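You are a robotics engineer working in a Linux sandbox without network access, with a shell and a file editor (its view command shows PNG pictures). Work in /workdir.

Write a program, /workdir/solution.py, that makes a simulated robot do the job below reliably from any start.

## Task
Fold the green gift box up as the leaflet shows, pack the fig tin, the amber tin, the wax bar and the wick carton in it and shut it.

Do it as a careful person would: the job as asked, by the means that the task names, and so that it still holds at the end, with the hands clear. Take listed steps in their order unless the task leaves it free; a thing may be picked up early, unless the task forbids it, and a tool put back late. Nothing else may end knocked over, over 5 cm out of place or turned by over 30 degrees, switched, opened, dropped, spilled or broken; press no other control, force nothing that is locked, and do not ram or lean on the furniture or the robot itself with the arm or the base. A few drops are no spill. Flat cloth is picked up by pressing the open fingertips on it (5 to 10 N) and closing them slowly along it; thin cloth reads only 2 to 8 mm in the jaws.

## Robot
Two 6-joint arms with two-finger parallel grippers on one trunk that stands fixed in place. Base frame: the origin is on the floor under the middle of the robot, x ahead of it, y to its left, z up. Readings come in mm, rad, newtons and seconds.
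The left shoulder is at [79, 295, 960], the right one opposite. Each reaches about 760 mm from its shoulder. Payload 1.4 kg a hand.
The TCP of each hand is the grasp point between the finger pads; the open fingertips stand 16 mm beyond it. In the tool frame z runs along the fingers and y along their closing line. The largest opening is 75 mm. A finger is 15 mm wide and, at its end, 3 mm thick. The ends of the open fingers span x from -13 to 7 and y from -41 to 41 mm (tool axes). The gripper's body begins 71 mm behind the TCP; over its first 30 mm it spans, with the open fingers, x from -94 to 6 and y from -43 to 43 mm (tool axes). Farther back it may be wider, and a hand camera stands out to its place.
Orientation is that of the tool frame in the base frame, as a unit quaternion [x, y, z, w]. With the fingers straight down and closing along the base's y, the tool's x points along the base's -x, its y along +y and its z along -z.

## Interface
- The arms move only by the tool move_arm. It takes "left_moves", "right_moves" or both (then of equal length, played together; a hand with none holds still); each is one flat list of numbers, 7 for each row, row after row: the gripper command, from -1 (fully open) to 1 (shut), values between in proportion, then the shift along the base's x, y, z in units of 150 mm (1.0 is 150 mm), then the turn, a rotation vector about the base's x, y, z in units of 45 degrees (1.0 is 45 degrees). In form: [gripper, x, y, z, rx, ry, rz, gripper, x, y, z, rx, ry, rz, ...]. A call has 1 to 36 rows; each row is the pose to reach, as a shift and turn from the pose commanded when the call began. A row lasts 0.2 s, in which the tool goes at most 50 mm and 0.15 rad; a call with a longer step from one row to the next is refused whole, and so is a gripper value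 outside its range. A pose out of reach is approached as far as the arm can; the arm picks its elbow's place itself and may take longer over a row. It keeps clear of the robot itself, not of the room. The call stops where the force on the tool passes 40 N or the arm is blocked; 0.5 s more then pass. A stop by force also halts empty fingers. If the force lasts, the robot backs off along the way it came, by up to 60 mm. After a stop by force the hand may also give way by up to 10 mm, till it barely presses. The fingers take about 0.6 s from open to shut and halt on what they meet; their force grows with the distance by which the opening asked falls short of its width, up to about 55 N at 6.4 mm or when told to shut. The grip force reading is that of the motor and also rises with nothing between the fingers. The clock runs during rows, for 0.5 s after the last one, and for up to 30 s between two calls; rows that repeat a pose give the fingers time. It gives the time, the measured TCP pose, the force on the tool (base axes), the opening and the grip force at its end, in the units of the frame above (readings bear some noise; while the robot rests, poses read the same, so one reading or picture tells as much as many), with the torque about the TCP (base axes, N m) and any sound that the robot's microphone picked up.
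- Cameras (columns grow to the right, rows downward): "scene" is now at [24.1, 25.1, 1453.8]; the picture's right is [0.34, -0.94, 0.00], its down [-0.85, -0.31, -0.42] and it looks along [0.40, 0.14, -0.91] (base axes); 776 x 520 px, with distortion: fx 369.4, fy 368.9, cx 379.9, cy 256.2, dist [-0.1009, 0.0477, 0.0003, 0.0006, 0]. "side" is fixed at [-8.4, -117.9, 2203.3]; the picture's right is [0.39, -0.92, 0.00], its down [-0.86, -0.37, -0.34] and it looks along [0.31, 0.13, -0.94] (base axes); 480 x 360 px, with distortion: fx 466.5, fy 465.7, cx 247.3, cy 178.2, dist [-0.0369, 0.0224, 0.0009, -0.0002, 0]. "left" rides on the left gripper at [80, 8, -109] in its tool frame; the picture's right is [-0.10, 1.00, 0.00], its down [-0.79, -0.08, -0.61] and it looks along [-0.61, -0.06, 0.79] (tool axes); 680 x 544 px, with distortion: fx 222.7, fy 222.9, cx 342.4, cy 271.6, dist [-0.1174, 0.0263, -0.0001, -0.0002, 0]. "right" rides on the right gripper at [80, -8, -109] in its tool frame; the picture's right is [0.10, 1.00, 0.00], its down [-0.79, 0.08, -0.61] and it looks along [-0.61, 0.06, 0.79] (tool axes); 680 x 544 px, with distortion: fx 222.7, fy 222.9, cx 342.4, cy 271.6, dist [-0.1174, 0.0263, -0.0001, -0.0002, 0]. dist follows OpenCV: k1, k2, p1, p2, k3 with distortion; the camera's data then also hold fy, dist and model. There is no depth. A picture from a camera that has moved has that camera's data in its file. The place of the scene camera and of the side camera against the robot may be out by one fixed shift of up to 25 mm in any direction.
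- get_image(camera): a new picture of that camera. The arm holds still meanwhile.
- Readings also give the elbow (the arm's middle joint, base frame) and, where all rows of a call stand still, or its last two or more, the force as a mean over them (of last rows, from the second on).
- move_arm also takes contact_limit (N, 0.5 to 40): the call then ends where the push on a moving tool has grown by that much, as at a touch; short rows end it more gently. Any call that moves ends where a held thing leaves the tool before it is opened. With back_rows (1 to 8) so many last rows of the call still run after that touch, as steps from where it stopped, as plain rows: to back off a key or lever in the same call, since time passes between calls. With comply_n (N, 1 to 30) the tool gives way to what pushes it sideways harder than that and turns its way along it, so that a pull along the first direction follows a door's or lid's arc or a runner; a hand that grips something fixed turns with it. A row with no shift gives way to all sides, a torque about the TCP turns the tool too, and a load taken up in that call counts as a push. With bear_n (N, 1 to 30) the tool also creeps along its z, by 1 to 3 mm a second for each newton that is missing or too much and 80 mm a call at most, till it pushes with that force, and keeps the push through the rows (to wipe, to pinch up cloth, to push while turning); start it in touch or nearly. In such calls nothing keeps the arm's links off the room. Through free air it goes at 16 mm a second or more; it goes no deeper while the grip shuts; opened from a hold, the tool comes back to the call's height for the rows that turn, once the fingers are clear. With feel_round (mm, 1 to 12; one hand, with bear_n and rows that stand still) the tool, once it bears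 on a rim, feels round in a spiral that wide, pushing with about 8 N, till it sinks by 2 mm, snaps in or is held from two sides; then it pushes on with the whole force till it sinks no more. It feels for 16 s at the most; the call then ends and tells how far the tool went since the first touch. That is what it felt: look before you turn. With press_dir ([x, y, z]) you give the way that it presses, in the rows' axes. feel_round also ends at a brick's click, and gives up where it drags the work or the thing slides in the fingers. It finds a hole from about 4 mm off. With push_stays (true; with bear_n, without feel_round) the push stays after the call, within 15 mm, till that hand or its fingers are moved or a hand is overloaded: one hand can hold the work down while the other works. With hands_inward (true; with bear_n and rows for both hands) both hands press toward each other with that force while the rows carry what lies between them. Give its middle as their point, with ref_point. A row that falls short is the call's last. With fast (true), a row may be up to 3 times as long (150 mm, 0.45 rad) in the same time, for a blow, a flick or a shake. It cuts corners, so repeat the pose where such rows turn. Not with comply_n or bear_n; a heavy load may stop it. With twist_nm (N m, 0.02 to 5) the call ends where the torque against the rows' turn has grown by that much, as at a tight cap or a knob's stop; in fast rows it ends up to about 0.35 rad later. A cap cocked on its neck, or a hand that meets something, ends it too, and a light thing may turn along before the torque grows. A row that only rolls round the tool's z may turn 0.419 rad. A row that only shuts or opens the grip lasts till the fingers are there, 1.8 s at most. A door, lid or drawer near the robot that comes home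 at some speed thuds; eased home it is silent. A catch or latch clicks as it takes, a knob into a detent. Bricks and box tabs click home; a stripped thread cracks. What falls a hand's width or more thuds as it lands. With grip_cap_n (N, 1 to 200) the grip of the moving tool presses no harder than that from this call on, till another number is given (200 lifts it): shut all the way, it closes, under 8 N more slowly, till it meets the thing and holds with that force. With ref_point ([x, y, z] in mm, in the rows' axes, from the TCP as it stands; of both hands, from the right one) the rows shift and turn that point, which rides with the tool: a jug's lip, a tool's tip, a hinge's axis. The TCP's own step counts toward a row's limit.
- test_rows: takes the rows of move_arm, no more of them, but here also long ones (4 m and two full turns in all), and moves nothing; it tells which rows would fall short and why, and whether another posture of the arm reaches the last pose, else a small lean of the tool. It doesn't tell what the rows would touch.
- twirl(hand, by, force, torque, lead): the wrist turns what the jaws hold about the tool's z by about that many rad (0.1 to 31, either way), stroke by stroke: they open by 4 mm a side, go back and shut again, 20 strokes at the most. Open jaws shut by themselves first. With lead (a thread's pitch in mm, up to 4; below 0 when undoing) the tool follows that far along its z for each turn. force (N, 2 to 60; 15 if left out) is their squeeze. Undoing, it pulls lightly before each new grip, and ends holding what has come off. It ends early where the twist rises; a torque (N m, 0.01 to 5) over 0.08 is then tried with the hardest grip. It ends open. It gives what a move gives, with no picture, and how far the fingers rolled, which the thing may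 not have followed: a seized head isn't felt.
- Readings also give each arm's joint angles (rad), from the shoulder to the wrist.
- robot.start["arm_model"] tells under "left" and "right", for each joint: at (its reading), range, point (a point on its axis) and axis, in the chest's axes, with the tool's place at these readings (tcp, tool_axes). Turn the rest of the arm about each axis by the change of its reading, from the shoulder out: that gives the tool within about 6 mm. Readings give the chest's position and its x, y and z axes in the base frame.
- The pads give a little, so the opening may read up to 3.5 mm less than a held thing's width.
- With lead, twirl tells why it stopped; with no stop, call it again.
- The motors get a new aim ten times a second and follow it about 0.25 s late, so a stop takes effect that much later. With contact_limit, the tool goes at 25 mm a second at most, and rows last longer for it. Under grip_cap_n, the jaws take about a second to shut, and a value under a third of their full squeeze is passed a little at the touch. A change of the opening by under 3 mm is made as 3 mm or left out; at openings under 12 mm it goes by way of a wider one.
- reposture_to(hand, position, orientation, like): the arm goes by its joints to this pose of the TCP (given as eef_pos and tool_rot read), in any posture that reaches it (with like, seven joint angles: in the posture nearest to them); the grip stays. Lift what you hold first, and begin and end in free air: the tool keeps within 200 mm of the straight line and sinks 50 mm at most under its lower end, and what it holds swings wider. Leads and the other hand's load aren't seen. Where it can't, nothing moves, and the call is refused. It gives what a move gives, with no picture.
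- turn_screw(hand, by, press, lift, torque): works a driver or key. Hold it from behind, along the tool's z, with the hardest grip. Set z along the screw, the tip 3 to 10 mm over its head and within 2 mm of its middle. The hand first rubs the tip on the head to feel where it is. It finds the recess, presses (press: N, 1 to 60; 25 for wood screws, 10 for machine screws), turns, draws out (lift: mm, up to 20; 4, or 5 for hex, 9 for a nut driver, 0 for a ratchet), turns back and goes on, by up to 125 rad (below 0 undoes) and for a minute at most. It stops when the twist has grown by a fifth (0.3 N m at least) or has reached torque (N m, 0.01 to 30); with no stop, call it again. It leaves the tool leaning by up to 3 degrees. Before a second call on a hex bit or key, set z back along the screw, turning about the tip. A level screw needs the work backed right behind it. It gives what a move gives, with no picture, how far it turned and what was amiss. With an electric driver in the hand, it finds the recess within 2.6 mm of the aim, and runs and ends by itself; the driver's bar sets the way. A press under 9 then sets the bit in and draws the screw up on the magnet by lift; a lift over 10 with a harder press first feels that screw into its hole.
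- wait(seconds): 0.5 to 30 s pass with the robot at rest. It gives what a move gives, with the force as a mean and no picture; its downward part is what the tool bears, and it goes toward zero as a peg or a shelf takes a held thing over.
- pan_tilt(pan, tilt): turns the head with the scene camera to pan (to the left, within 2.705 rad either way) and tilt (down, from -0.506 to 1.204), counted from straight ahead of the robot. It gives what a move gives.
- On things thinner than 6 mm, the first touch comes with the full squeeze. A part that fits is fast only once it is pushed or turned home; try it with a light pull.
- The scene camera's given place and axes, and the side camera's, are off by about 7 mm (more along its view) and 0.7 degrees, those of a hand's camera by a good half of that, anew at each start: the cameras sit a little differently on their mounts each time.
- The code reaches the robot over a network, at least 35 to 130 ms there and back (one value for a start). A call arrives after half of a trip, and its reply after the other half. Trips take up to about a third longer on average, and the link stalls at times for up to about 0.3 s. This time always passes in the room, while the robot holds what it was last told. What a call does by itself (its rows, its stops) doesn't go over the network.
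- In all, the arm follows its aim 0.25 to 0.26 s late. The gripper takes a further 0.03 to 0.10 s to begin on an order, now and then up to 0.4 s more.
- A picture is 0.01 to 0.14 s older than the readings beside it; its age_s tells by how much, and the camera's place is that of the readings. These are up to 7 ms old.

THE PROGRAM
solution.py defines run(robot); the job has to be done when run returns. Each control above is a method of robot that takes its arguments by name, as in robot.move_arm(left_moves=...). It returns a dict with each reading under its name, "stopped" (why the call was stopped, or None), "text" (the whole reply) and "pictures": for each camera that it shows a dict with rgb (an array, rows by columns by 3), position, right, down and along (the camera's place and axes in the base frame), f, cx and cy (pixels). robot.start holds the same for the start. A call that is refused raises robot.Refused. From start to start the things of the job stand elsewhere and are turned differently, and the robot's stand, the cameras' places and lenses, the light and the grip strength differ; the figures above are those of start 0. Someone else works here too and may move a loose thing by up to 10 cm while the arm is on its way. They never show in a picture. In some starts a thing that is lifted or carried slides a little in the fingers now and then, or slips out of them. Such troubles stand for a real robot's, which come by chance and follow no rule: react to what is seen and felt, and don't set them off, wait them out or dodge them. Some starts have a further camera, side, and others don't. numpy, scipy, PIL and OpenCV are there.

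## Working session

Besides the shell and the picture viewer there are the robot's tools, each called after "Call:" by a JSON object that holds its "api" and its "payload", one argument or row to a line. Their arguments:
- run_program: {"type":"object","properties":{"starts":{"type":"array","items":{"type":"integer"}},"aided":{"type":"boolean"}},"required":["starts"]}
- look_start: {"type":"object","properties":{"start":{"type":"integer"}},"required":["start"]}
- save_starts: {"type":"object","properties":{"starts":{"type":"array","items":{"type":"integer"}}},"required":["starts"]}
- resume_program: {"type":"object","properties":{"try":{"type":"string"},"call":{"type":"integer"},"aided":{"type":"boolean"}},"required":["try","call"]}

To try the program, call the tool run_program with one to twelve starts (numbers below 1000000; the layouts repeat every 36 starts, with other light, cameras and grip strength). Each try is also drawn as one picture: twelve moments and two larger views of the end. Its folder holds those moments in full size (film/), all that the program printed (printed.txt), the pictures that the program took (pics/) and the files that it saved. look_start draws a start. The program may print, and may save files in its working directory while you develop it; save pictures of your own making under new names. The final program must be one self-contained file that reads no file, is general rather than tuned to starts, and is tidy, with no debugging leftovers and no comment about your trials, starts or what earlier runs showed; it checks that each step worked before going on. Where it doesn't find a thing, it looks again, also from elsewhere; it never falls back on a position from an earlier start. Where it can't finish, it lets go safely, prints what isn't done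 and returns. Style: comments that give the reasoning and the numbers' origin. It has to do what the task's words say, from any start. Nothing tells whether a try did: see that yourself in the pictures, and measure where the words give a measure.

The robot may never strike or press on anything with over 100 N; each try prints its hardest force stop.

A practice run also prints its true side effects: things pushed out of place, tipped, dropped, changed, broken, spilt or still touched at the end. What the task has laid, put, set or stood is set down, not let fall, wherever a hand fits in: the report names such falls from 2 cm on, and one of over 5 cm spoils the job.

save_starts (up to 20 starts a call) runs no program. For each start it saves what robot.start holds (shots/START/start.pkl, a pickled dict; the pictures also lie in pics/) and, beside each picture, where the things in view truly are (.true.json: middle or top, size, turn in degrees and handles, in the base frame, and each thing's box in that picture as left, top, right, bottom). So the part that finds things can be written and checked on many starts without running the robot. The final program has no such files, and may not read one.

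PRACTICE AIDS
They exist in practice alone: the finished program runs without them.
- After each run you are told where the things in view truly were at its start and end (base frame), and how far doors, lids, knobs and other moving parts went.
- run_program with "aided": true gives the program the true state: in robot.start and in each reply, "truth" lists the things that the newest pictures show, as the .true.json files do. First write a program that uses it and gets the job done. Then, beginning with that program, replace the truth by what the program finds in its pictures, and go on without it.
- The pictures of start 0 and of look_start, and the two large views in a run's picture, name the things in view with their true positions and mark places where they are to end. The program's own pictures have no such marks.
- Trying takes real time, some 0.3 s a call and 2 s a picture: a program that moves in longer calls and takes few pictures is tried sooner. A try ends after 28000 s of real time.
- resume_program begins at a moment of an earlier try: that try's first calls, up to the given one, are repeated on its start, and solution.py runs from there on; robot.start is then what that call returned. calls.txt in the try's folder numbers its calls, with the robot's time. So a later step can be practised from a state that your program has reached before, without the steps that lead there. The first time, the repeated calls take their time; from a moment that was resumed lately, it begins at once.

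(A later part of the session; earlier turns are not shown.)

```bash
cd /workdir; cat new/a_geo.py new/b_vis.py
```

```text
import re
from itertools import product

import cv2
import numpy as np
from scipy.spatial.transform import Rotation

# Lengths are in mm, forces in N, the folds' and the tool's angles in degrees, joints in rad.
HANDS = ("left", "right")
OTHER = {"left": "right", "right": "left"}
SIDE = {"left": 1, "right": -1}
X, Y, Z = np.eye(3)
TABLE = 740.0                    # height of the table top
DOWN = np.diag([-1.0, 1, -1])    # tool axes with the fingers straight down, closing along y
TIP = (1.5, 0, 16)               # middle of the fingers' ends in the tool frame


class Unfinished(Exception):
    """A step that cannot be got done."""


def turned(vector):
    """Matrix of a rotation vector (rad)."""
    return cv2.Rodrigues(np.array(vector, float))[0]


def turn_of(matrix):
    """Rotation vector (rad) of a matrix."""
    return Rotation.from_matrix(matrix).as_rotvec()


def rx(degrees):
    return turned(np.radians(degrees) * X)


def ry(degrees):
    return turned(np.radians(degrees) * Y)


def rz(degrees):
    return turned(np.radians(degrees) * Z)


def heading(degrees):
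    return rz(degrees)[:, 0]


def wrap(degrees, period=360):
    return (degrees + period / 2) % period - period / 2


def lean(azimuth, tilt, yaw=0):
    """Attitude of a hand that is turned by yaw and whose fingers point tilt off plumb toward azimuth."""
    return turned(np.radians(tilt) * heading(azimuth - 90)) @ rz(yaw)


def ruler(degrees):
    """Cosine and sine of an angle."""
    return heading(degrees)[:2]


# ---------------------------------------------------------------- arms

# Link lengths and joint ranges are those of robot.start["arm_model"]; the left arm mirrors the right.
SHOULDER = np.array([60, -300, 960.0])
WRIST_TO_TCP = np.array([44, 0, 166.3])
UPPER_ARM, FOREARM = 264.0, np.array([245, 0, 60.0])
TOOL_AT_ZERO = np.array([[0, 0, 1], [0, 1, 0], [-1, 0, 0.0]])
MIRROR = np.diag([1.0, -1, 1])
JOINT_LOW = np.array([-2.583, -1.536, 0.035, -1.536, 0.035, -2.059])
JOINT_HIGH = np.array([3.019, 2.059, 3.054, 1.536, 3.107, 2.059])


def chain(hand, q):
    """TCP, tool axes, a point on each joint's axis and these axes."""
    A = turned(q[0] * Z)
    pitch = q[1] + q[2] - np.pi / 2
    shoulder = SHOULDER + 20 * A[:, 0]
    elbow = shoulder + A @ turned(q[1] * Y)[:, 2] * UPPER_ARM
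    wrist = elbow + A @ turned(pitch * Y) @ FOREARM
    B = A @ turned((pitch + q[3]) * Y)
    knuckle = wrist + 74 * B[:, 0]
    R = B @ turned((np.pi / 2 - q[4]) * Z) @ turned(q[5] * X) @ TOOL_AT_ZERO
    p = knuckle + R @ WRIST_TO_TCP
    points = np.array([SHOULDER, shoulder, elbow, wrist, knuckle, knuckle])
    axes = np.array([Z, A[:, 1], A[:, 1], A[:, 1], -B[:, 2], R[:, 2]])
    if hand == "left":
        return MIRROR @ p, MIRROR @ R @ MIRROR, points @ MIRROR, -axes @ MIRROR
    return p, R, points, axes


def forward(hand, q):
    return chain(hand, q)[:2]


def inverse(hand, p, R):
    """Joint angles for a pose of the TCP, or None where the arm is too short."""
    if hand == "left":
        p, R = MIRROR @ p, MIRROR @ R @ MIRROR
    w = p - R @ WRIST_TO_TCP - SHOULDER
    q1 = np.arctan2(w[1], w[0])
    A = turned(q1 * Z)
    z = A.T @ R[:, 2]
    q5 = np.pi / 2 - np.arcsin(np.clip(z[1], -1, 1))
    pitch = np.arctan2(-z[2], z[0])
    pitch += 2 * np.pi * (pitch < -np.pi / 2)
    M = (A @ turned(pitch * Y) @ turned((np.pi / 2 - q5) * Z)).T @ R @ TOOL_AT_ZERO.T
    out, up = np.hypot(w[0], w[1]) - 20 - 74 * np.cos(pitch), w[2] + 74 * np.sin(pitch)
    span, fore = np.hypot(out, up), np.linalg.norm(FOREARM)
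    c = (UPPER_ARM ** 2 + fore ** 2 - span ** 2) / (2 * UPPER_ARM * fore)
    if abs(c) > 1:
        return None
    q2 = np.arctan2(out, up) - np.arccos((UPPER_ARM ** 2 + span ** 2 - fore ** 2) / (2 * UPPER_ARM * span))
    q3 = np.pi - np.arccos(c) + np.arctan2(FOREARM[2], FOREARM[0])
    return np.array([q1, q2, q3, pitch - (q2 + q3 - np.pi / 2), q5, np.arctan2(M[2, 1], M[1, 1])])


# Corners of the gripper's racks and body, of its camera and of the wrist, in the tool frame.
HULL = np.array([(x, y, z) for xs, half, zs in (((-80, 6), 50, (-55, -71)), ((-94, 6), 43, (-71, -101)),
                                                ((65, 95), 22, (-95, -125)), ((-74, -14), 30, (-166, -200)))
                 for x in xs for y in (-half, half) for z in zs], float)


def room(p, R):
    """How far (mm) the hand stays off the table and off what the robot keeps clear of by itself: the
    plate that the arms stand on (below z = 865, behind x = 165) and 75 mm round the shoulders."""
    x, y, z = (p + HULL @ R.T).T
    shoulders = np.maximum(np.hypot(x - SHOULDER[0], np.abs(y) + SHOULDER[1]) - 75, z - 1060)
    return min(np.maximum(x - 165, z - 865).min(), shoulders.min(), z.min() - TABLE)


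def leeway(hand, p, R):
    """How far (rad) the nearest joint is from its end at a pose; below zero it is out of reach."""
    q = inverse(hand, p, R)
    return -9.0 if q is None else min((q - JOINT_LOW).min(), (JOINT_HIGH - q).min())


# ---------------------------------------------------------------- the blank

# The box's frame: origin on the table under the middle of the floor, u toward the lid, v to the
# left, z up. The outlines are measured on the flat blank.
CARD = 1.5
HALF_U, HALF_V, WALL = 65.5, 86.2, 48.6


def panel(parent, pivot, axis, outline, flip=1):
    outline = np.array(outline, float)[::flip] * [1, flip]
    return parent, np.array([pivot[0], flip * pivot[1], 0.0]), np.array([flip * axis[0], axis[1], 0.0]), outline


def strip(u0, u1, half0, half1):
    return [(u0, -half0), (u1, -half1), (u1, half1), (u0, half0)]


# name: the panel that it hangs on, a point of the crease, the axis that folds it inward, outline
PANELS = {
    "floor": panel(None, (0, 0), (0, 0), strip(-HALF_U, HALF_U, HALF_V, HALF_V)),
    "front wall": panel("floor", (-HALF_U, 0), (0, 1), strip(-114.1, -HALF_U, HALF_V, HALF_V)),
    "wall top": panel("front wall", (-114.1, 0), (0, 1), strip(-120, -114.1, 84, 84)),
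    "inner wall": panel("wall top", (-120, 0), (0, 1), [
        (-165.8, -81.2), (-120, -84), (-120, 84), (-165.8, 81.2), (-165.8, 65), (-168, 63), (-168, 31),
        (-165.8, 29), (-165.8, -29), (-168, -31), (-168, -63), (-165.8, -65)]),
    "back wall": panel("floor", (HALF_U, 0), (0, -1), strip(HALF_U, 114, 84.5, 84.5)),
    "lid": panel("back wall", (114, 0), (0, -1), strip(114, 237.2, 82.1, 82.1)),
    "flap": panel("lid", (237.2, 0), (0, -1), strip(237.2, 277.3, 77, 65.5)),
}
for _hand, _flip in SIDE.items():
    PANELS[_hand + " side"] = panel("floor", (0, HALF_V), (1, 0), [
        (-62.7, HALF_V), (62.7, HALF_V), (62.7, 135.1), (-62.7, 135.1)], _flip)
    PANELS[_hand + " front ear"] = panel(_hand + " side", (-62.7, 0), (0, 1), [
        (-121, 90), (-62.7, 90), (-62.7, 133.5), (-103.5, 133.5), (-121, 124.2)], _flip)
    PANELS[_hand + " back ear"] = panel(_hand + " side", (62.7, 0), (0, -1), [
        (62.7, 90), (117, 90), (117, 124.2), (99.5, 133.4), (62.7, 133.4)], _flip)
    PANELS[_hand + " wing"] = panel("lid", (0, 82.1), (1, 0), [
        (120.5, 82.1), (231.4, 82.1), (215.3, 122.7), (167, 122.7), (150, 115.5), (137, 106.3), (125.5, 93)], _flip)
FOLDS = list(PANELS)[1:]


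def frames(folds):
    """For each panel, the turn and shift that take its flat outline to its place in the box's frame."""
    out = {"floor": (np.eye(3), CARD / 2 * Z)}
    for name in FOLDS:
        parent, pivot, axis, _ = PANELS[name]
        (R0, t0), R = out[parent], turned(np.radians(folds.get(name, 0)) * axis)
        out[name] = R0 @ R, R0 @ (pivot - R @ pivot) + t0
    return out


def hangs_on(name, fold):
    return name is not None and (name == fold or hangs_on(PANELS[name][0], fold))


def within(outline, points):
    a, b = outline, np.roll(outline, -1, 0)
    x, y = points[:, :1], points[:, 1:2]
    with np.errstate(all="ignore"):
        crossed = ((a[:, 1] > y) != (b[:, 1] > y)) & (x < (b - a)[:, 0] * (y - a[:, 1]) / (b - a)[:, 1] + a[:, 0])
    return crossed.sum(1) % 2 == 1


def sample_rims(step=4.0):
    """Points along all outlines: their panel, place, direction, and whether the card is cut there."""
    rows = []
    for name, (*_, outline) in PANELS.items():
        for a, b in zip(outline, np.roll(outline, -1, 0)):
            length = np.linalg.norm(b - a)
            n = int((length - 3) / step)
            rows += [(name, (*a + (b - a) * (1.5 + (i + 0.5) * (length - 3) / n) / length, 0), (*(b - a) / length, 0))
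                     for i in range(n)]
    names, points, along = (np.array(column) for column in zip(*rows))
    beyond = points + 0.2 * np.cross(along, Z)
    creased = np.zeros(len(names), bool)
    for name, (parent, *_, outline) in PANELS.items():
        joined = [n for n in PANELS if n == parent or PANELS[n][0] == name]
        creased |= np.isin(names, joined) & within(outline, beyond)
    return names, points, along, ~creased


RIM_PANEL, RIM_POINT, RIM_ALONG, RIM_CUT = sample_rims()


def sight_lines(placed, eye, points, own=None):
    """Whether the rays from the eye through the points meet card: before the point, and anywhere."""
    rays = points - eye
    before, anywhere = np.zeros((2, len(points)), bool)
    for name, (R, t) in placed.items():
        e, d = (eye - t) @ R, rays @ R
        with np.errstate(all="ignore"):
            s = -e[2] / d[:, 2]
        met = within(PANELS[name][3], e + d * s[:, None]) & (s > 0) & (own != name)
        anywhere |= met
        before |= met & ((1 - s) * np.linalg.norm(rays, axis=1) > 2)
    return before, anywhere


# ---------------------------------------------------------------- pictures

class View:
    """A picture with its lens and the camera's pose (axes R: right, down, along; place t)."""

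    def __init__(self, picture):
        self.focal = np.array([picture["f"], picture["fy"]])
        self.centre = np.array([picture["cx"], picture["cy"]])
        self.dist = np.array(picture["dist"], float)
        self.R = np.array([picture["right"], picture["down"], picture["along"]], float).T
        self.t = np.array(picture["position"], float)
        # The bright greys (table top, walls) give the colour cast, which is taken out.
        rgb = picture["rgb"].astype(np.float32)
        some = rgb[::4, ::4].reshape(-1, 3)
        level = some.mean(1) + 1
        grey = (level > np.percentile(level, 60)) & (some.max(1) < 245) & (np.ptp(some, axis=1) < 0.3 * level)
        cast = np.median(some[grey] / level[grey, None], axis=0) if grey.sum() > 50 else np.ones(3, np.float32)
        self.rgb = cv2.GaussianBlur(rgb / cast, (0, 0), 0.7)

    def project(self, points):
        c = (points - self.t) @ self.R
        x, y = (c[..., i] / np.maximum(c[..., 2], 1e-3) for i in (0, 1))
        k1, k2, p1, p2, k3 = self.dist
        r2 = np.minimum(x * x + y * y, 9)
        s = 1 + r2 * (k1 + r2 * (k2 + r2 * k3))
        return self.centre + self.focal * np.stack([x * s + 2 * p1 * x * y + p2 * (r2 + 2 * x * x),
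                                                    y * s + 2 * p2 * x * y + p1 * (r2 + 2 * y * y)], -1)

    def shows(self, points, border=4):
        px, rays = self.project(points), points - self.t
        ahead = rays @ self.R[:, 2] > 0.4 * np.linalg.norm(rays, axis=-1)
        return ahead & (px > border).all(-1) & (px < np.array(self.rgb.shape[1::-1]) - 1 - border).all(-1)

    def colours(self, px):
        px = px.astype(np.float32)
        return cv2.remap(self.rgb, px[..., 0], px[..., 1], cv2.INTER_LINEAR, borderMode=cv2.BORDER_REPLICATE)

    def gradient(self, points):
        """Pixels of the points, and how these move with them (points x 2 x 3)."""
        px = self.project(points)
        return px, np.stack([(self.project(points + 0.1 * e) - px) / 0.1 for e in np.eye(3)], -1)


def peak(score, strength, offsets, least):
    """Along each profile: whether there is a peak, and its place to a fraction of a pixel."""
    j = score.argmax(1)
    i = np.arange(len(j))
    found = (score[i, j] > least) & (j > 0) & (j < len(offsets) - 1)
    j = np.clip(j, 1, len(offsets) - 2)
    a, b, c = strength[i, j - 1], strength[i, j], strength[i, j + 1]
    return found, offsets[j] + 0.5 * np.clip(0.5 * (a - c) / np.minimum(a - 2 * b + c, -1e-6), -1, 1)


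def rim_points(placed, flat, names):
    out = np.zeros_like(flat)
    for name in set(names):
        R, t = placed[name]
        out[names == name] = flat[names == name] @ R.T + t
    return out


def visible_rims(view, folds):
    """The rim points that the view should show, either as the end of the green against the table or
    as the thin brown line of the cut card: their numbers, flat places, normals in the picture, kinds."""
    placed = frames(folds)
    points = rim_points(placed, RIM_POINT, RIM_PANEL)
    along, outward, face = (rim_points(placed, RIM_POINT + d, RIM_PANEL) - points
                            for d in (RIM_ALONG, np.cross(RIM_ALONG, Z), Z))
    _, G = view.gradient(points)
    normal = np.einsum("nij,nj->ni", G, along)[:, ::-1] * [1, -1]
    normal /= np.linalg.norm(normal, axis=1, keepdims=True) + 1e-9
    g = np.einsum("ni,nij->nj", normal, G)
    scale = (g * outward).sum(1)
    normal *= np.sign(scale)[:, None]
    scale, to_eye = np.abs(scale), view.t - points
    clear = view.shows(points) & ~sight_lines(placed, view.t, points, RIM_PANEL)[0]
    step = clear & (scale > 0.15 * np.linalg.norm(g, axis=1))
    for px in (1.5, 3.5):
        step &= ~sight_lines(placed, view.t, points + outward * (px / np.maximum(scale, 0.05))[:, None])[1]
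    width = CARD * np.abs((g * face).sum(1)) * RIM_CUT * ((to_eye * outward).sum(1) > 0)
    line = clear & (width > 0.5) & (points[:, 2] > 12) & (~step | (width > 1.5))
    k = np.flatnonzero(step | line)
    flat = RIM_POINT + np.outer(np.sign((to_eye * face).sum(1)) * ~line * CARD / 2, Z)
    return k, flat[k], normal[k], line[k]


def find_rims(view, px, normal, line, reach):
    """Searches across each rim point, by its reach in pixels: whether the rim is there, and where."""
    s = np.arange(-np.ceil(reach.max()) - 4, np.ceil(reach.max()) + 4.1, 0.5)
    r, g, b = np.moveaxis(view.colours(px[:, None] + normal[:, None] * s[:, None]), -1, 0)
    offsets = s[6:-6]
    near = np.exp(-0.5 * (offsets / reach[:, None]) ** 2) * (np.abs(offsets) <= reach[:, None] + 1)

    def at(a, *shifts):
        return sum(a[:, 6 + i:a.shape[1] - 6 + i] for i in shifts) / len(shifts)

    green, level = (g - r) / (g + r + 10), (r + g + b) / 3
    inner, outer = (-6, -5, -4), (4, 5, 6)
    fall = 2 * (at(g - r, -2, -1) - at(g - r, 1, 2)) / (at(level, *inner) + 10)
    # The card's green is about 0.3 on this scale, the grey table 0; the dark hands are no background.
    edge = (at(green, *inner) > 0.14) & (at(green, *outer) < 0.09) & (at(level, *outer) > 1.15 * at(level, *inner))
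    brown = r - (g + b) / 2
    ridge = (at(brown, -1, 0, 1) - np.maximum(at(brown, -6, -5), at(brown, 5, 6))) / (at(level, 0) + 20)
    line = line[:, None]
    return peak(np.where(line, 0.7 * ridge, fall * edge) * near, np.where(line, at(brown, -1, 0, 1) / 50, fall), offsets, 0.05)


def fit_blank(view, doubt, folds, loose):
    """Fits the blank's rims to a view whose pose is given in the box's frame.

    doubt is the covariance of that pose (mm, rad); loose tells the standard deviation of each fold
    that is to be measured. Returns the pose's correction and new covariance, the folds with their
    standard deviations, and for each rim point in view its panel and whether it fits.
    """
    R0, t0, start = view.R, view.t, dict(folds)
    prior = np.diag(np.r_[np.zeros(6), np.radians(list(loose.values())) ** 2])
    prior[:6, :6] = doubt
    x, weight = np.zeros(len(prior)), np.linalg.inv(prior)

    def place():
        view.R, view.t = turned(x[3:6]) @ R0, t0 + x[:3]
        return {**start, **{name: start[name] + np.degrees(a) for name, a in zip(loose, x[6:])}}

    def linearise(k, flat, normal):
        placed = frames(place())
        points = rim_points(placed, flat, RIM_PANEL[k])
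        px, G = view.gradient(points)
        g = np.einsum("ni,nij->nj", normal, G)
        columns = [-g, np.cross(g, points - view.t)]
        for name in loose:
            (R, t), (_, pivot, axis, _) = placed[name], PANELS[name]
            moved = np.isin(RIM_PANEL[k], [n for n in PANELS if hangs_on(n, name)])
            columns.append((np.cross(R @ axis, points - R @ pivot - t) * g).sum(1) * moved)
        return px, np.column_stack(columns)

    for narrow in (1, 0.5, 0.25, 0.1, 0.03):
        k, flat, normal, line = visible_rims(view, place())
        if len(k) < 10:
            return None
        px, J = linearise(k, flat, normal)
        spread = narrow * np.sqrt(np.einsum("ni,ij,nj->n", J, prior, J))
        found, offset = find_rims(view, px, normal, line, np.minimum(2.2 * spread + 2.5, 45))
        seen = px + normal * offset[:, None]
        for soft in (1, 0.6, 0.4, 0.3):
            px, J = linearise(k, flat, normal)
            miss = ((seen - px) * normal).sum(1)
            # Neighbouring points err alike, so each counts as a quarter; far misses count little.
            tolerance = np.maximum(0.7, 1.5 * soft * spread)
            w = found / (tolerance ** 2 + miss ** 2) / 4
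            posterior = np.linalg.inv(weight + (J.T * w) @ J)
            x += posterior @ (J.T @ (w * miss) - weight @ x)
    sd = dict(zip(loose, np.degrees(np.sqrt(np.diag(posterior)[6:]))))
    return x[:6], posterior[:6, :6], place(), sd, RIM_PANEL[k], found & (np.abs(miss) < 1.2)


def finger_rims():
    """Points on the outlines of the open fingers as a hand's camera sees them: place, direction, outside."""
    back = [(6, 41.4, 11.6), (6, 42.4, 6.6), (6, 43.2, 1.6), (6, 44.1, -3.4), (6, 44.9, -8.4), (6, 46.4, -13.4),
            (6, 50.6, -23.4), (6, 54.8, -33.4)]
    pad = [(-7.1, 37.5, 11.5), (-11.3, 37.5, 6.7), (-15.7, 37.5, 2.1), (-19.3, 37.5, -3.3), (-26, 37.5, -14.6),
           (-33.1, 37.5, -25.5)]
    end = [(6, 38.4, 15.9), (6, 39.6, 15.9)]
    rows = np.array([(a + s * (b - a), (b - a) / np.linalg.norm(b - a), outside)
                     for line, outside in ((back, Y), (pad, Z - X), (end, Z))
                     for a, b in zip(np.array(line), np.array(line[1:])) for s in (1 / 6, 1 / 2, 5 / 6)])
    return np.moveaxis(np.concatenate([rows, rows * [1, -1, 1]]), 1, 0)


def fit_mount(view, R0, t0):
    """The pose of a hand's camera in the tool frame, from the open fingers in its picture."""
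    points, along, outside = finger_rims()

    def project(x, p=points):
        view.R, view.t = turned(np.radians(x[3:])) @ R0, t0 + x[:3]
        return view.project(p)

    x = np.zeros(6)
    px = project(x)
    normal = (project(x, points + along) - px)[:, ::-1] * [1, -1]
    normal *= (np.sign((normal * (project(x, points + outside) - px)).sum(1)) / np.linalg.norm(normal, axis=1))[:, None]
    tries = np.array([(a, b, s) for a in np.arange(-18, 19, 1.5) for b in np.arange(-21, 22, 1.5)
                      for s in np.arange(0.92, 1.09, 0.02)])
    tries = px.mean(0) + (px - px.mean(0)) * tries[:, 2, None, None] + tries[:, None, :2]
    rise = np.log((view.colours(tries + 1.5 * normal)[..., 1] + 15) / (view.colours(tries - 1.5 * normal)[..., 1] + 15))
    px = tries[np.clip(rise, -0.1, 0.3).sum(1).argmax()]
    weight = np.diag(np.repeat([3, 0.3], 3) ** -2.0)
    for reach in (3, 2, 2):
        s = np.arange(-reach - 1, reach + 1.1, 0.5)
        level = view.colours(px[:, None] + normal[:, None] * s[:, None])[..., 1] + 15
        rise = (level[:, 4:] - level[:, :-4]) / level.mean(1, keepdims=True)
        found, offset = peak(rise, rise, s[2:-2], 0.1)
        seen = px + normal * offset[:, None]
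        for soft in (3, 1, 0.5, 0.5):
            miss = ((seen - project(x)) * normal).sum(1)
            J = np.stack([((project(x + 0.01 * e) - project(x)) * normal).sum(1) / 0.01 for e in np.eye(6)], 1)
            w = 2 * found / (1 + (miss / soft) ** 2)
            x += np.linalg.solve(weight + (J.T * w) @ J, J.T @ (w * miss) - weight @ x)
        px = project(x)
    return view.R, view.t, np.mean(found & (np.abs(miss) < 1))
```

```bash
cd /workdir; cat new/c_rig.py new/d_steps.py
```

```text
# ---------------------------------------------------------------- the robot

# Measured on the arms: how far each joint trails its command (rad), and its stiffness (N m/rad).
FRICTION = np.array([0.005, 0.012, 0.008, 0.007, 0.006, 0.007])
STIFFNESS = np.array([80, 80, 80, 20, 20, 10.0])

# One Kalman filter holds all that the readings do not tell: each arm's fixed joint errors, a
# smaller part of them that only holds near the posture of the last look, the scene camera's error
# (mm, rad) and the box's pose (mm, rad).
FIXED = {"left": slice(0, 6), "right": slice(6, 12)}
LOCAL = {"left": slice(12, 18), "right": slice(18, 24)}
SCENE, BOX = slice(24, 30), slice(30, 36)
FIXED_SD = np.radians([1, 1, 1, 2.5, 2.5, 2.5])
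LOCAL_SD = np.radians([0.15, 0.15, 0.2, 0.3, 0.3, 0.3])
SCENE_SD = np.repeat([15, np.radians(1)], 3)
VIEW_SD = np.repeat([0.4, np.radians(0.15)], 3)


def between(a, b, f):
    """The pose that lies the fraction f of the way from a to b, with whatever numbers follow it."""
    return (a[0] + f * (b[0] - a[0]), turned(f * turn_of(b[1] @ a[1].T)) @ a[1],
            *(u + f * (v - u) for u, v in zip(a[2:], b[2:])))


class Blocked(Exception):
    """A move that ended early, by force or for lack of reach."""


class Rig:
    """Moves the hands to true poses, given in the box's frame, and keeps track of the box."""

    def __init__(self, robot):
        self.robot = robot
        self.x = np.zeros(36)
        self.P = np.diag(np.r_[FIXED_SD, FIXED_SD, LOCAL_SD, LOCAL_SD, SCENE_SD, np.zeros(6)] ** 2)
        self.folds = dict.fromkeys(FOLDS, 0.0)
        self.read(robot.start)
        self.looked_at = dict(self.q)
        self.sent, self.aim, self.slack, self.mount = {}, {}, {}, {}
        for hand in HANDS:
            self.settle(hand, 75)

    def read(self, reply):
        self.reply = reply
        self.q = {hand: np.delete(np.array(reply[hand + "_joint angles"]), 2) for hand in HANDS}

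    def reading(self, hand):
        return np.array(self.reply[hand + "_eef_pos"]), Rotation.from_quat(self.reply[hand + "_tool_rot"]).as_matrix()

    def opening(self, hand):
        return self.reply[hand + "_grip_width"]

    def force(self, hand):
        return np.array(self.reply.get(hand + "_mean force", self.reply[hand + "_ft_force"])) @ self.box()[0]

    def settle(self, hand, width):
        """Takes the hand's measured pose as the commanded one, as the robot does after a stop."""
        self.sent[hand] = self.reading(hand)
        self.aim[hand] = (*self.pose(hand), width, np.zeros(6))
        self.slack[hand] = np.zeros(6)

    # ---- what is known

    def nearness(self, hand, q):
        return np.exp(-np.sum((q - self.looked_at[hand]) ** 2) / 1.5)

    def error(self, hand, q, x):
        return x[FIXED[hand]] + self.nearness(hand, q) * x[LOCAL[hand]]

    def pose(self, hand, x=None):
        """The true pose of a TCP in the base frame."""
        return forward(hand, self.q[hand] + self.error(hand, self.q[hand], self.x if x is None else x))

    def box(self, x=None):
        b = (self.x if x is None else x)[BOX]
        return turned([b[3], b[4], 0]) @ turned(b[5] * Z), b[:3] + TABLE * Z

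    def where(self, hand, point=TIP):
        """A point of the tool in the box's frame."""
        (p, R), (B, origin) = self.pose(hand), self.box()
        return (p + R @ point - origin) @ B

    def attitude(self, hand):
        return self.box()[0].T @ self.aim[hand][1] @ DOWN

    def unsure(self, shift, turn):
        """Allows for the box having slid by about so many mm and degrees."""
        self.P[BOX, BOX] += np.diag([shift, shift, 0, 0, 0, np.radians(turn)]) ** 2

    def camera(self, name, view, x=None):
        """The true axes and place of a camera in the base frame."""
        x = self.x if x is None else x
        if name == "scene":
            return turned(x[SCENE][3:]) @ view.given[0], view.given[1] + x[SCENE][:3]
        (p, R), (Rm, tm) = self.pose(name, x), self.mount[name]
        return R @ Rm, p + R @ tm

    def picture(self, name):
        view = View(self.robot.get_image(camera=name)["pictures"][name])
        view.given = view.R, view.t
        return view

    def look(self, name, loose=None, view=None):
        """Measures the box in a picture. Returns each rim point's panel and whether it was found."""
        view = view or self.picture(name)
        errors = {hand: self.error(hand, self.q[hand], self.x) for hand in HANDS}
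        if name in HANDS:
            keep, part = self.nearness(name, self.q[name]), LOCAL[name]
            self.x[part] *= keep
            self.P[part] *= keep
            self.P[:, part] *= keep
            self.P[part, part] += np.diag((1 - keep ** 2) * LOCAL_SD ** 2)
            self.looked_at[name] = self.q[name]

        def relative(x):
            (R, t), (B, origin) = self.camera(name, view, x), self.box(x)
            return B.T @ R, (t - origin) @ B

        def change(x):
            R, t = relative(x)
            return np.r_[t - t0, turn_of(R @ R0.T)]

        view.R, view.t = R0, t0 = relative(self.x)
        H = np.stack([change(self.x + 1e-4 * e) / 1e-4 for e in np.eye(len(self.x))], 1)
        doubt = H @ self.P @ H.T + np.diag(VIEW_SD ** 2)
        fit = fit_blank(view, doubt, self.folds, loose or {})
        self.last = view, fit
        if fit is None or fit[5].sum() < 25:
            return None
        correction, left_over, folds, sd = fit[:4]
        gain = self.P @ H.T @ np.linalg.inv(doubt)
        x0 = self.x
        for _ in range(3):
            self.x = self.x + gain @ (correction - change(self.x) + H @ (self.x - x0)) - (self.x - x0)
        self.P = self.P - gain @ (doubt - left_over) @ gain.T
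        self.P = (self.P + self.P.T) / 2
        self.folds = folds
        for hand, (p, R, *rest) in self.aim.items():
            q = inverse(hand, p, R) + self.error(hand, self.q[hand], self.x) - errors[hand]
            self.aim[hand] = (*forward(hand, q), *rest)
        return fit

    # ---- moving

    def at(self, place, attitude, width=None, point=TIP, push=(0, 0, 0)):
        """A waypoint: a point of the tool at a place in the box's frame, pushing there with a force."""
        B, origin = self.box()
        R, force = B @ attitude @ DOWN, B @ push
        return origin + B @ place - R @ point, R, width, np.r_[force, np.cross(R @ point, force) / 1000]

    def sample(self, ways, step, turn):
        """Cuts the hands' ways into rows that keep in time with each other."""
        rows, last = {hand: [] for hand in ways}, {hand: self.aim[hand] for hand in ways}
        for k in range(max(map(len, ways.values()))):
            legs, n = {}, 1
            for hand, way in ways.items():
                a, (p, R, width, wrench) = last[hand], way[min(k, len(way) - 1)]
                last[hand] = b = p, R, a[2] if width is None else width, wrench
                r, qa, qb = turn_of(R @ a[1].T), inverse(hand, *a[:2]), inverse(hand, p, R)
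                # A wide roll goes the way round that the wrist can take, which may be the longer one.
                roll = 0 if qa is None or qb is None else abs(qb[5] - qa[5])
                legs[hand] = a, b, (qa, qb) if roll > 1.5 else None
                n = max(n, np.linalg.norm(p - a[0]) / step,
                        max(np.linalg.norm(r), roll * (roll > 1.5)) / turn + np.linalg.norm((wrench - a[3])[:3]) / 8)
            for hand, (a, b, q) in legs.items():
                for f in np.linspace(0, 1, int(np.ceil(n - 1e-6)) + 1)[1:]:
                    p, R, *rest = between(a, b, f)
                    rows[hand].append((p, forward(hand, q[0] + f * (q[1] - q[0]))[1] if q else R, *rest))
        return rows

    def commands(self, hand, rows):
        """The poses to command so that the soft arm gets to the rows' poses and pushes as asked."""
        def joints(p, R, _, wrench):
            q = inverse(hand, p, R)
            if q is None:
                raise Blocked(f"the {hand} arm is too short")
            _, _, points, axes = chain(hand, q)
            return q + (np.cross(axes, (p - points) / 1000) @ wrench[:3] + axes @ wrench[3:]) / STIFFNESS

        before, out = joints(*self.aim[hand]), []
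        for row in rows:
            q = joints(*row)
            self.slack[hand] = np.clip(self.slack[hand] + 3 * (q - before), -FRICTION, FRICTION)
            before = q
            out.append((*forward(hand, q - self.error(hand, q, self.x) + self.slack[hand]), 1 - row[2] / 37.5))
        return out

    def move(self, ways, step=35, turn=0.12, rest=1, carrying=False, **options):
        """Leads each hand through its waypoints, by at most step mm and turn rad a row."""
        aims = {hand: r + r[-1:] * rest for hand, r in self.sample(ways, step, turn).items()}
        commands = {hand: self.commands(hand, r) for hand, r in aims.items()}
        done, count = 0, len(next(iter(aims.values())))
        while done < count:
            rows, last = [], {hand: (*self.sent[hand], commands[hand][done][2]) for hand in aims}
            for k in range(done, count):
                now = {hand: c[k] for hand, c in commands.items()}
                # The robot takes 50 mm and 0.15 rad a row at the most, and 36 rows a call.
                n = 1 + int(max(max(np.linalg.norm(now[hand][0] - last[hand][0]) / 49,
                                    np.linalg.norm(turn_of(now[hand][1] @ last[hand][1].T)) / 0.147) for hand in aims))
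                if len(rows) + n > 36:
                    break
                rows += [(k, {hand: between(last[hand], now[hand], (i + 1) / n) for hand in aims}) for i in range(n)]
                last = now
            self.read(self.robot.move_arm(**options, **{hand + "_moves": [
                float(v) for p, R, grip in (row[hand] for _, row in rows)
                for v in (np.clip(grip, -1, 1), *(p - self.sent[hand][0]) / 150, *turn_of(R @ self.sent[hand][1].T) / (np.pi / 4))]
                for hand in aims}))
            options.pop("grip_cap_n", None)
            stop = self.reply["stopped"] or next((f"the {hand} arm falls short" for hand in aims
                                                  if f"{hand} hand out of reach" in self.reply["text"]), "")
            row = re.search(r"in row (\d+)", stop)
            k = rows[min(int(row[1]), len(rows)) - 1 if row else -1][0]
            for hand in aims:
                self.aim[hand], self.sent[hand] = aims[hand][k], last[hand][:2]
            if not stop:
                done = k + 1
            elif carrying or "left the tool" not in stop:
                for hand in HANDS:
                    self.settle(hand, self.aim[hand][2])
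                raise Blocked(stop)
            else:
                # Card that gives way between the fingers is also reported as a thing that has left them.
                # Any stop takes the push off both hands, so the other one gets its command anew.
                for hand in HANDS:
                    aims.setdefault(hand, [self.aim[hand]] * count)
                    commands.setdefault(hand, [(*self.sent[hand], 1 - self.aim[hand][2] / 37.5)] * count)
                    self.sent[hand] = self.reading(hand)
                done = max(k, done + 1) if done < count - 1 else done

    def jump(self, hand, waypoint):
        """Goes through free air by the joints; this also makes the commanded pose exactly known."""
        q = inverse(hand, *waypoint[:2])
        p, R = forward(hand, q - self.error(hand, q, self.x))
        self.read(self.robot.reposture_to(hand=hand, position=p.tolist(), orientation=Rotation.from_matrix(R).as_quat().tolist()))
        self.settle(hand, self.aim[hand][2])
        self.sent[hand], self.aim[hand] = (p, R), (*waypoint[:2], *self.aim[hand][2:])


class Hand:
    """One hand of the rig, with a frame of its own on the box: x ahead of the robot, y outward to the
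    hand's side, z up. So one description of a way serves both hands and all flaps."""

    def __init__(self, rig, name, turn=0, origin=(0, 0)):
        self.rig, self.name, self.flip = rig, name, np.diag([1.0, SIDE[name], 1])
        self.M = rz(turn) @ self.flip
        self.origin = self.M @ (*origin, 0)

    def at(self, place, attitude, width=None, point=TIP, push=(0, 0, 0)):
        M = self.M
        return self.rig.at(self.origin + M @ place, M @ attitude @ self.flip, width, self.flip @ point, M @ push)

    def go(self, *way, **options):
        self.rig.move({self.name: way}, **options)

    def where(self, point=TIP):
        return (self.rig.where(self.name, self.flip @ point) - self.origin) @ self.M

    def attitude(self):
        return self.M.T @ self.rig.attitude(self.name) @ self.flip

    def look(self, loose=None):
        return self.rig.look(self.name, loose)

    def grip(self, width):
        """The next move starts with this order to the fingers."""
        p, R, _, wrench = self.rig.aim[self.name]
        self.rig.aim[self.name] = p, R, width, wrench

    def rise(self, height=75):
        (x, y, z), R = self.where(), self.attitude()
        return [self.at((x, y, z), R), self.at((x, y, max(z, height)), R)]

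    def park(self):
        self.go(*self.rise(), (np.array([360, SIDE[self.name] * 230, TABLE + 130]), rx(-20 * SIDE[self.name]) @ DOWN, None, np.zeros(6)))


def down(force):
    return 0, 0, -force


def corner(nod, y=0):
    """The part of a fingertip that meets the table when the hand leans forward by nod."""
    return 1.5 + 4.5 * np.clip(nod / 10, -1, 1), y, 16


def hold(hand, x, y, tilt=20, nod=0, force=14):
    R, tip = rx(-tilt) @ ry(-nod), corner(nod)
    hand.go(*hand.rise(), hand.at((x, y, 75), R, 0, tip), hand.at((x, y, 14), R, 0, tip))
    hand.go(hand.at((x, y, 0), R, 0, tip), hand.at((x, y, 0), R, 0, tip, down(force)), step=8)


def pry(hand, edge, nod=0, force=24, cap=12, tilt=26):
    def at(y, z, roll, width, finger, push=0):
        return hand.at((0, y, z), rx(roll) @ ry(-nod), width, corner(nod, finger), down(push))

    hand.go(*hand.rise(), at(edge + 6, 75, -2, 75, 37.5))
    hand.go(at(edge + 6, 10, -2, 75, 37.5), step=15)
    hand.look()
    y = edge - 34.6
    hand.go(at(y + 1, 0, -2, 75, 0), at(y + 1, 0, -2, 75, 0, 7),
            *(at(y, 0, -2, w, 0, f) for w, f in ((70, 7), (65, 7), (65, 7), (65, force))), step=8, rest=0)
    hand.grip(0)
    y -= 32.5
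    hand.go(*(at(y, 0, roll, 0, -31.5, force) for roll in (3, tilt)), rest=3, grip_cap_n=cap)
    hand.grip(75)
    hand.go(at(y, 0, tilt, 75, -31.5), at(y, 50, 10, 75, -31.5), grip_cap_n=200)


def sweep(hand, name, length, peak, nod=0):
    rig, R = hand.rig, rx(-38) @ ry(-nod)
    tip = corner(nod)

    def arc(angle, radius, point, normal=0, radial=0):
        return hand.at(rx(angle) @ (0, radius, 0), R, 0, point, rx(angle) @ (0, -radial, normal))

    hand.go(*hand.rise(), hand.at((0, length + 15, 75), R, 0, tip), hand.at((0, length + 15, 25), R, 0, tip))
    hand.go(hand.at((0, length + 11, 7), R, 0, tip), step=15)
    hand.look({name: 8})
    start = rig.folds[name]
    y = length - 2 - 24 * np.sin(np.radians(start))
    hand.go(hand.at((0, length + 7, 1), R, 0, tip), hand.at((0, y, 1), R, 0, tip), hand.at((0, y, 1), R, 0, tip, (0, -3, 0)), step=5)
    hand.go(*(arc(a, length, (tip[0], -4.5, 6), 4, 2.5) for a in np.arange(start + 3, 56, 8)), step=8)
    radius = length - 10
    hand.go(*(arc(a, radius, (tip[0], -3, 16), 4) for a in np.linspace(65, peak, 8)), step=10, rest=10)
    hand.go(*(arc(a, radius, tip) for a in np.linspace(peak - 10, 45, 6)), step=15)


def sweep_ear(hand, end, peak=165):
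    """end is -1 for the front ear and 1 for the back ear."""
    def arc(angle, off=4, force=0):
        tilt = np.interp(angle, (0, 90, 150), (25, 15, 5))
        R = lean(-70, tilt, -120) if end < 0 else lean(-90, tilt)
        c, s = ruler(angle)
        normal = np.array([end * s, c, 0])
        return np.array([end * (62.7 + 42 * c), 87 - 42 * s, 22]) + off * normal, R, 0, TIP, -force * normal

    (u, v, z), R = arc(0, 24)[:2]
    hand.go(*hand.rise(), hand.at((u, v, 80), R, 0), hand.at((u, v, z), R), step=20)
    hand.go(*(hand.at(*arc(a, 4, 2.5)) for a in np.linspace(10, peak, 15)), step=10, rest=5)
    hand.go(*(hand.at(*arc(a, 8)) for a in range(peak, 49, -20)), step=15)


def margin(hand, p, R):
    return min(leeway(hand, p, R) / 0.15, room(p, R) / 10)


def haul(rig, x, y, yaw):
    """Slides the box to a place in the base frame, held by a standing side; a wide turn takes several holds."""
    for _ in range(6):
        start = rig.x[BOX][[0, 1, 5]]
        way = np.array([x - start[0], y - start[1], np.radians(wrap(yaw - np.degrees(start[2])))])
        if np.hypot(*way[:2]) < 12 and abs(way[2]) < np.radians(4):
            return

        def grasp(side, roll, nod, f, depth, width=None, lift=0):
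            angle, (cx, cy, turn) = rig.folds[side + " side"], start + f * way
            tip = rx(angle) @ (0, WALL - depth, 0) + (0, HALF_V, lift)
            B, M = turned(turn * Z), np.diag([1, SIDE[side], 1])
            R = B @ M @ rx(angle - 90) @ M @ rz(roll) @ ry(-nod) @ DOWN
            return np.array([cx, cy, rig.box()[1][2]]) + B @ M @ tip - R @ TIP, R, width, np.zeros(6)

        steps, best = np.linspace(0, 1, 13), None
        for hand, side, roll, nod in product(HANDS, HANDS, (0, 180), (0, 15, 30)):
            if rig.folds[side + " side"] > 60:
                margins = np.minimum.accumulate([min(margin(hand, *grasp(side, roll, nod, f, d)[:2]) for d in (28, -30)) for f in steps])
                n = (margins > 1).sum()
                if n > 1 and (best is None or (n, min(margins[n - 1], 3) - nod / 30) > best[0]):
                    best = (n, min(margins[n - 1], 3) - nod / 30), hand, (side, roll, nod), steps[:n]
        if best is None:
            break
        _, name, how, steps = best
        hand = Hand(rig, name)
        Hand(rig, OTHER[name]).park()
        hand.go(*hand.rise(), grasp(*how, 0, -30, 40))
        hand.look()
        start, way = rig.x[BOX][[0, 1, 5]], way + start - rig.x[BOX][[0, 1, 5]]
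        hand.go(grasp(*how, 0, 28), step=15)
        hand.grip(0)
        hand.go(grasp(*how, 0, 28), rest=3)
        hand.go(*(grasp(*how, f, 28, lift=3) for f in steps), grasp(*how, steps[-1], 28), step=20, turn=0.08)
        hand.grip(40)
        hand.go(grasp(*how, steps[-1], 28), grasp(*how, steps[-1], 28), grasp(*how, steps[-1], -30), step=15)
        rig.x[BOX][[0, 1, 5]] = start + steps[-1] * way
        rig.unsure(5, 3)
        hand.look()
        hand.park()
    raise Unfinished("the box could not be moved to where the hands can work on it")


def on(name, u, v, off=0, **folds):
    """The place of a point of the flat blank, off mm outside its panel, and the panel's inward normal."""
    R, t = frames({k.replace("_", " "): a for k, a in folds.items()})[name]
    return R @ (u, v, -off) + t, R[:, 2]


def over(rig, x, y, z, yaw, width=None, tilt=20):
    """A waypoint in the base frame for taking a thing: yaw is the way in which the hand leans."""
    R = lean(yaw, tilt, yaw) @ DOWN
    return np.array([x, y, rig.box()[1][2] + z]) - R @ TIP, R, width, np.zeros(6)
```

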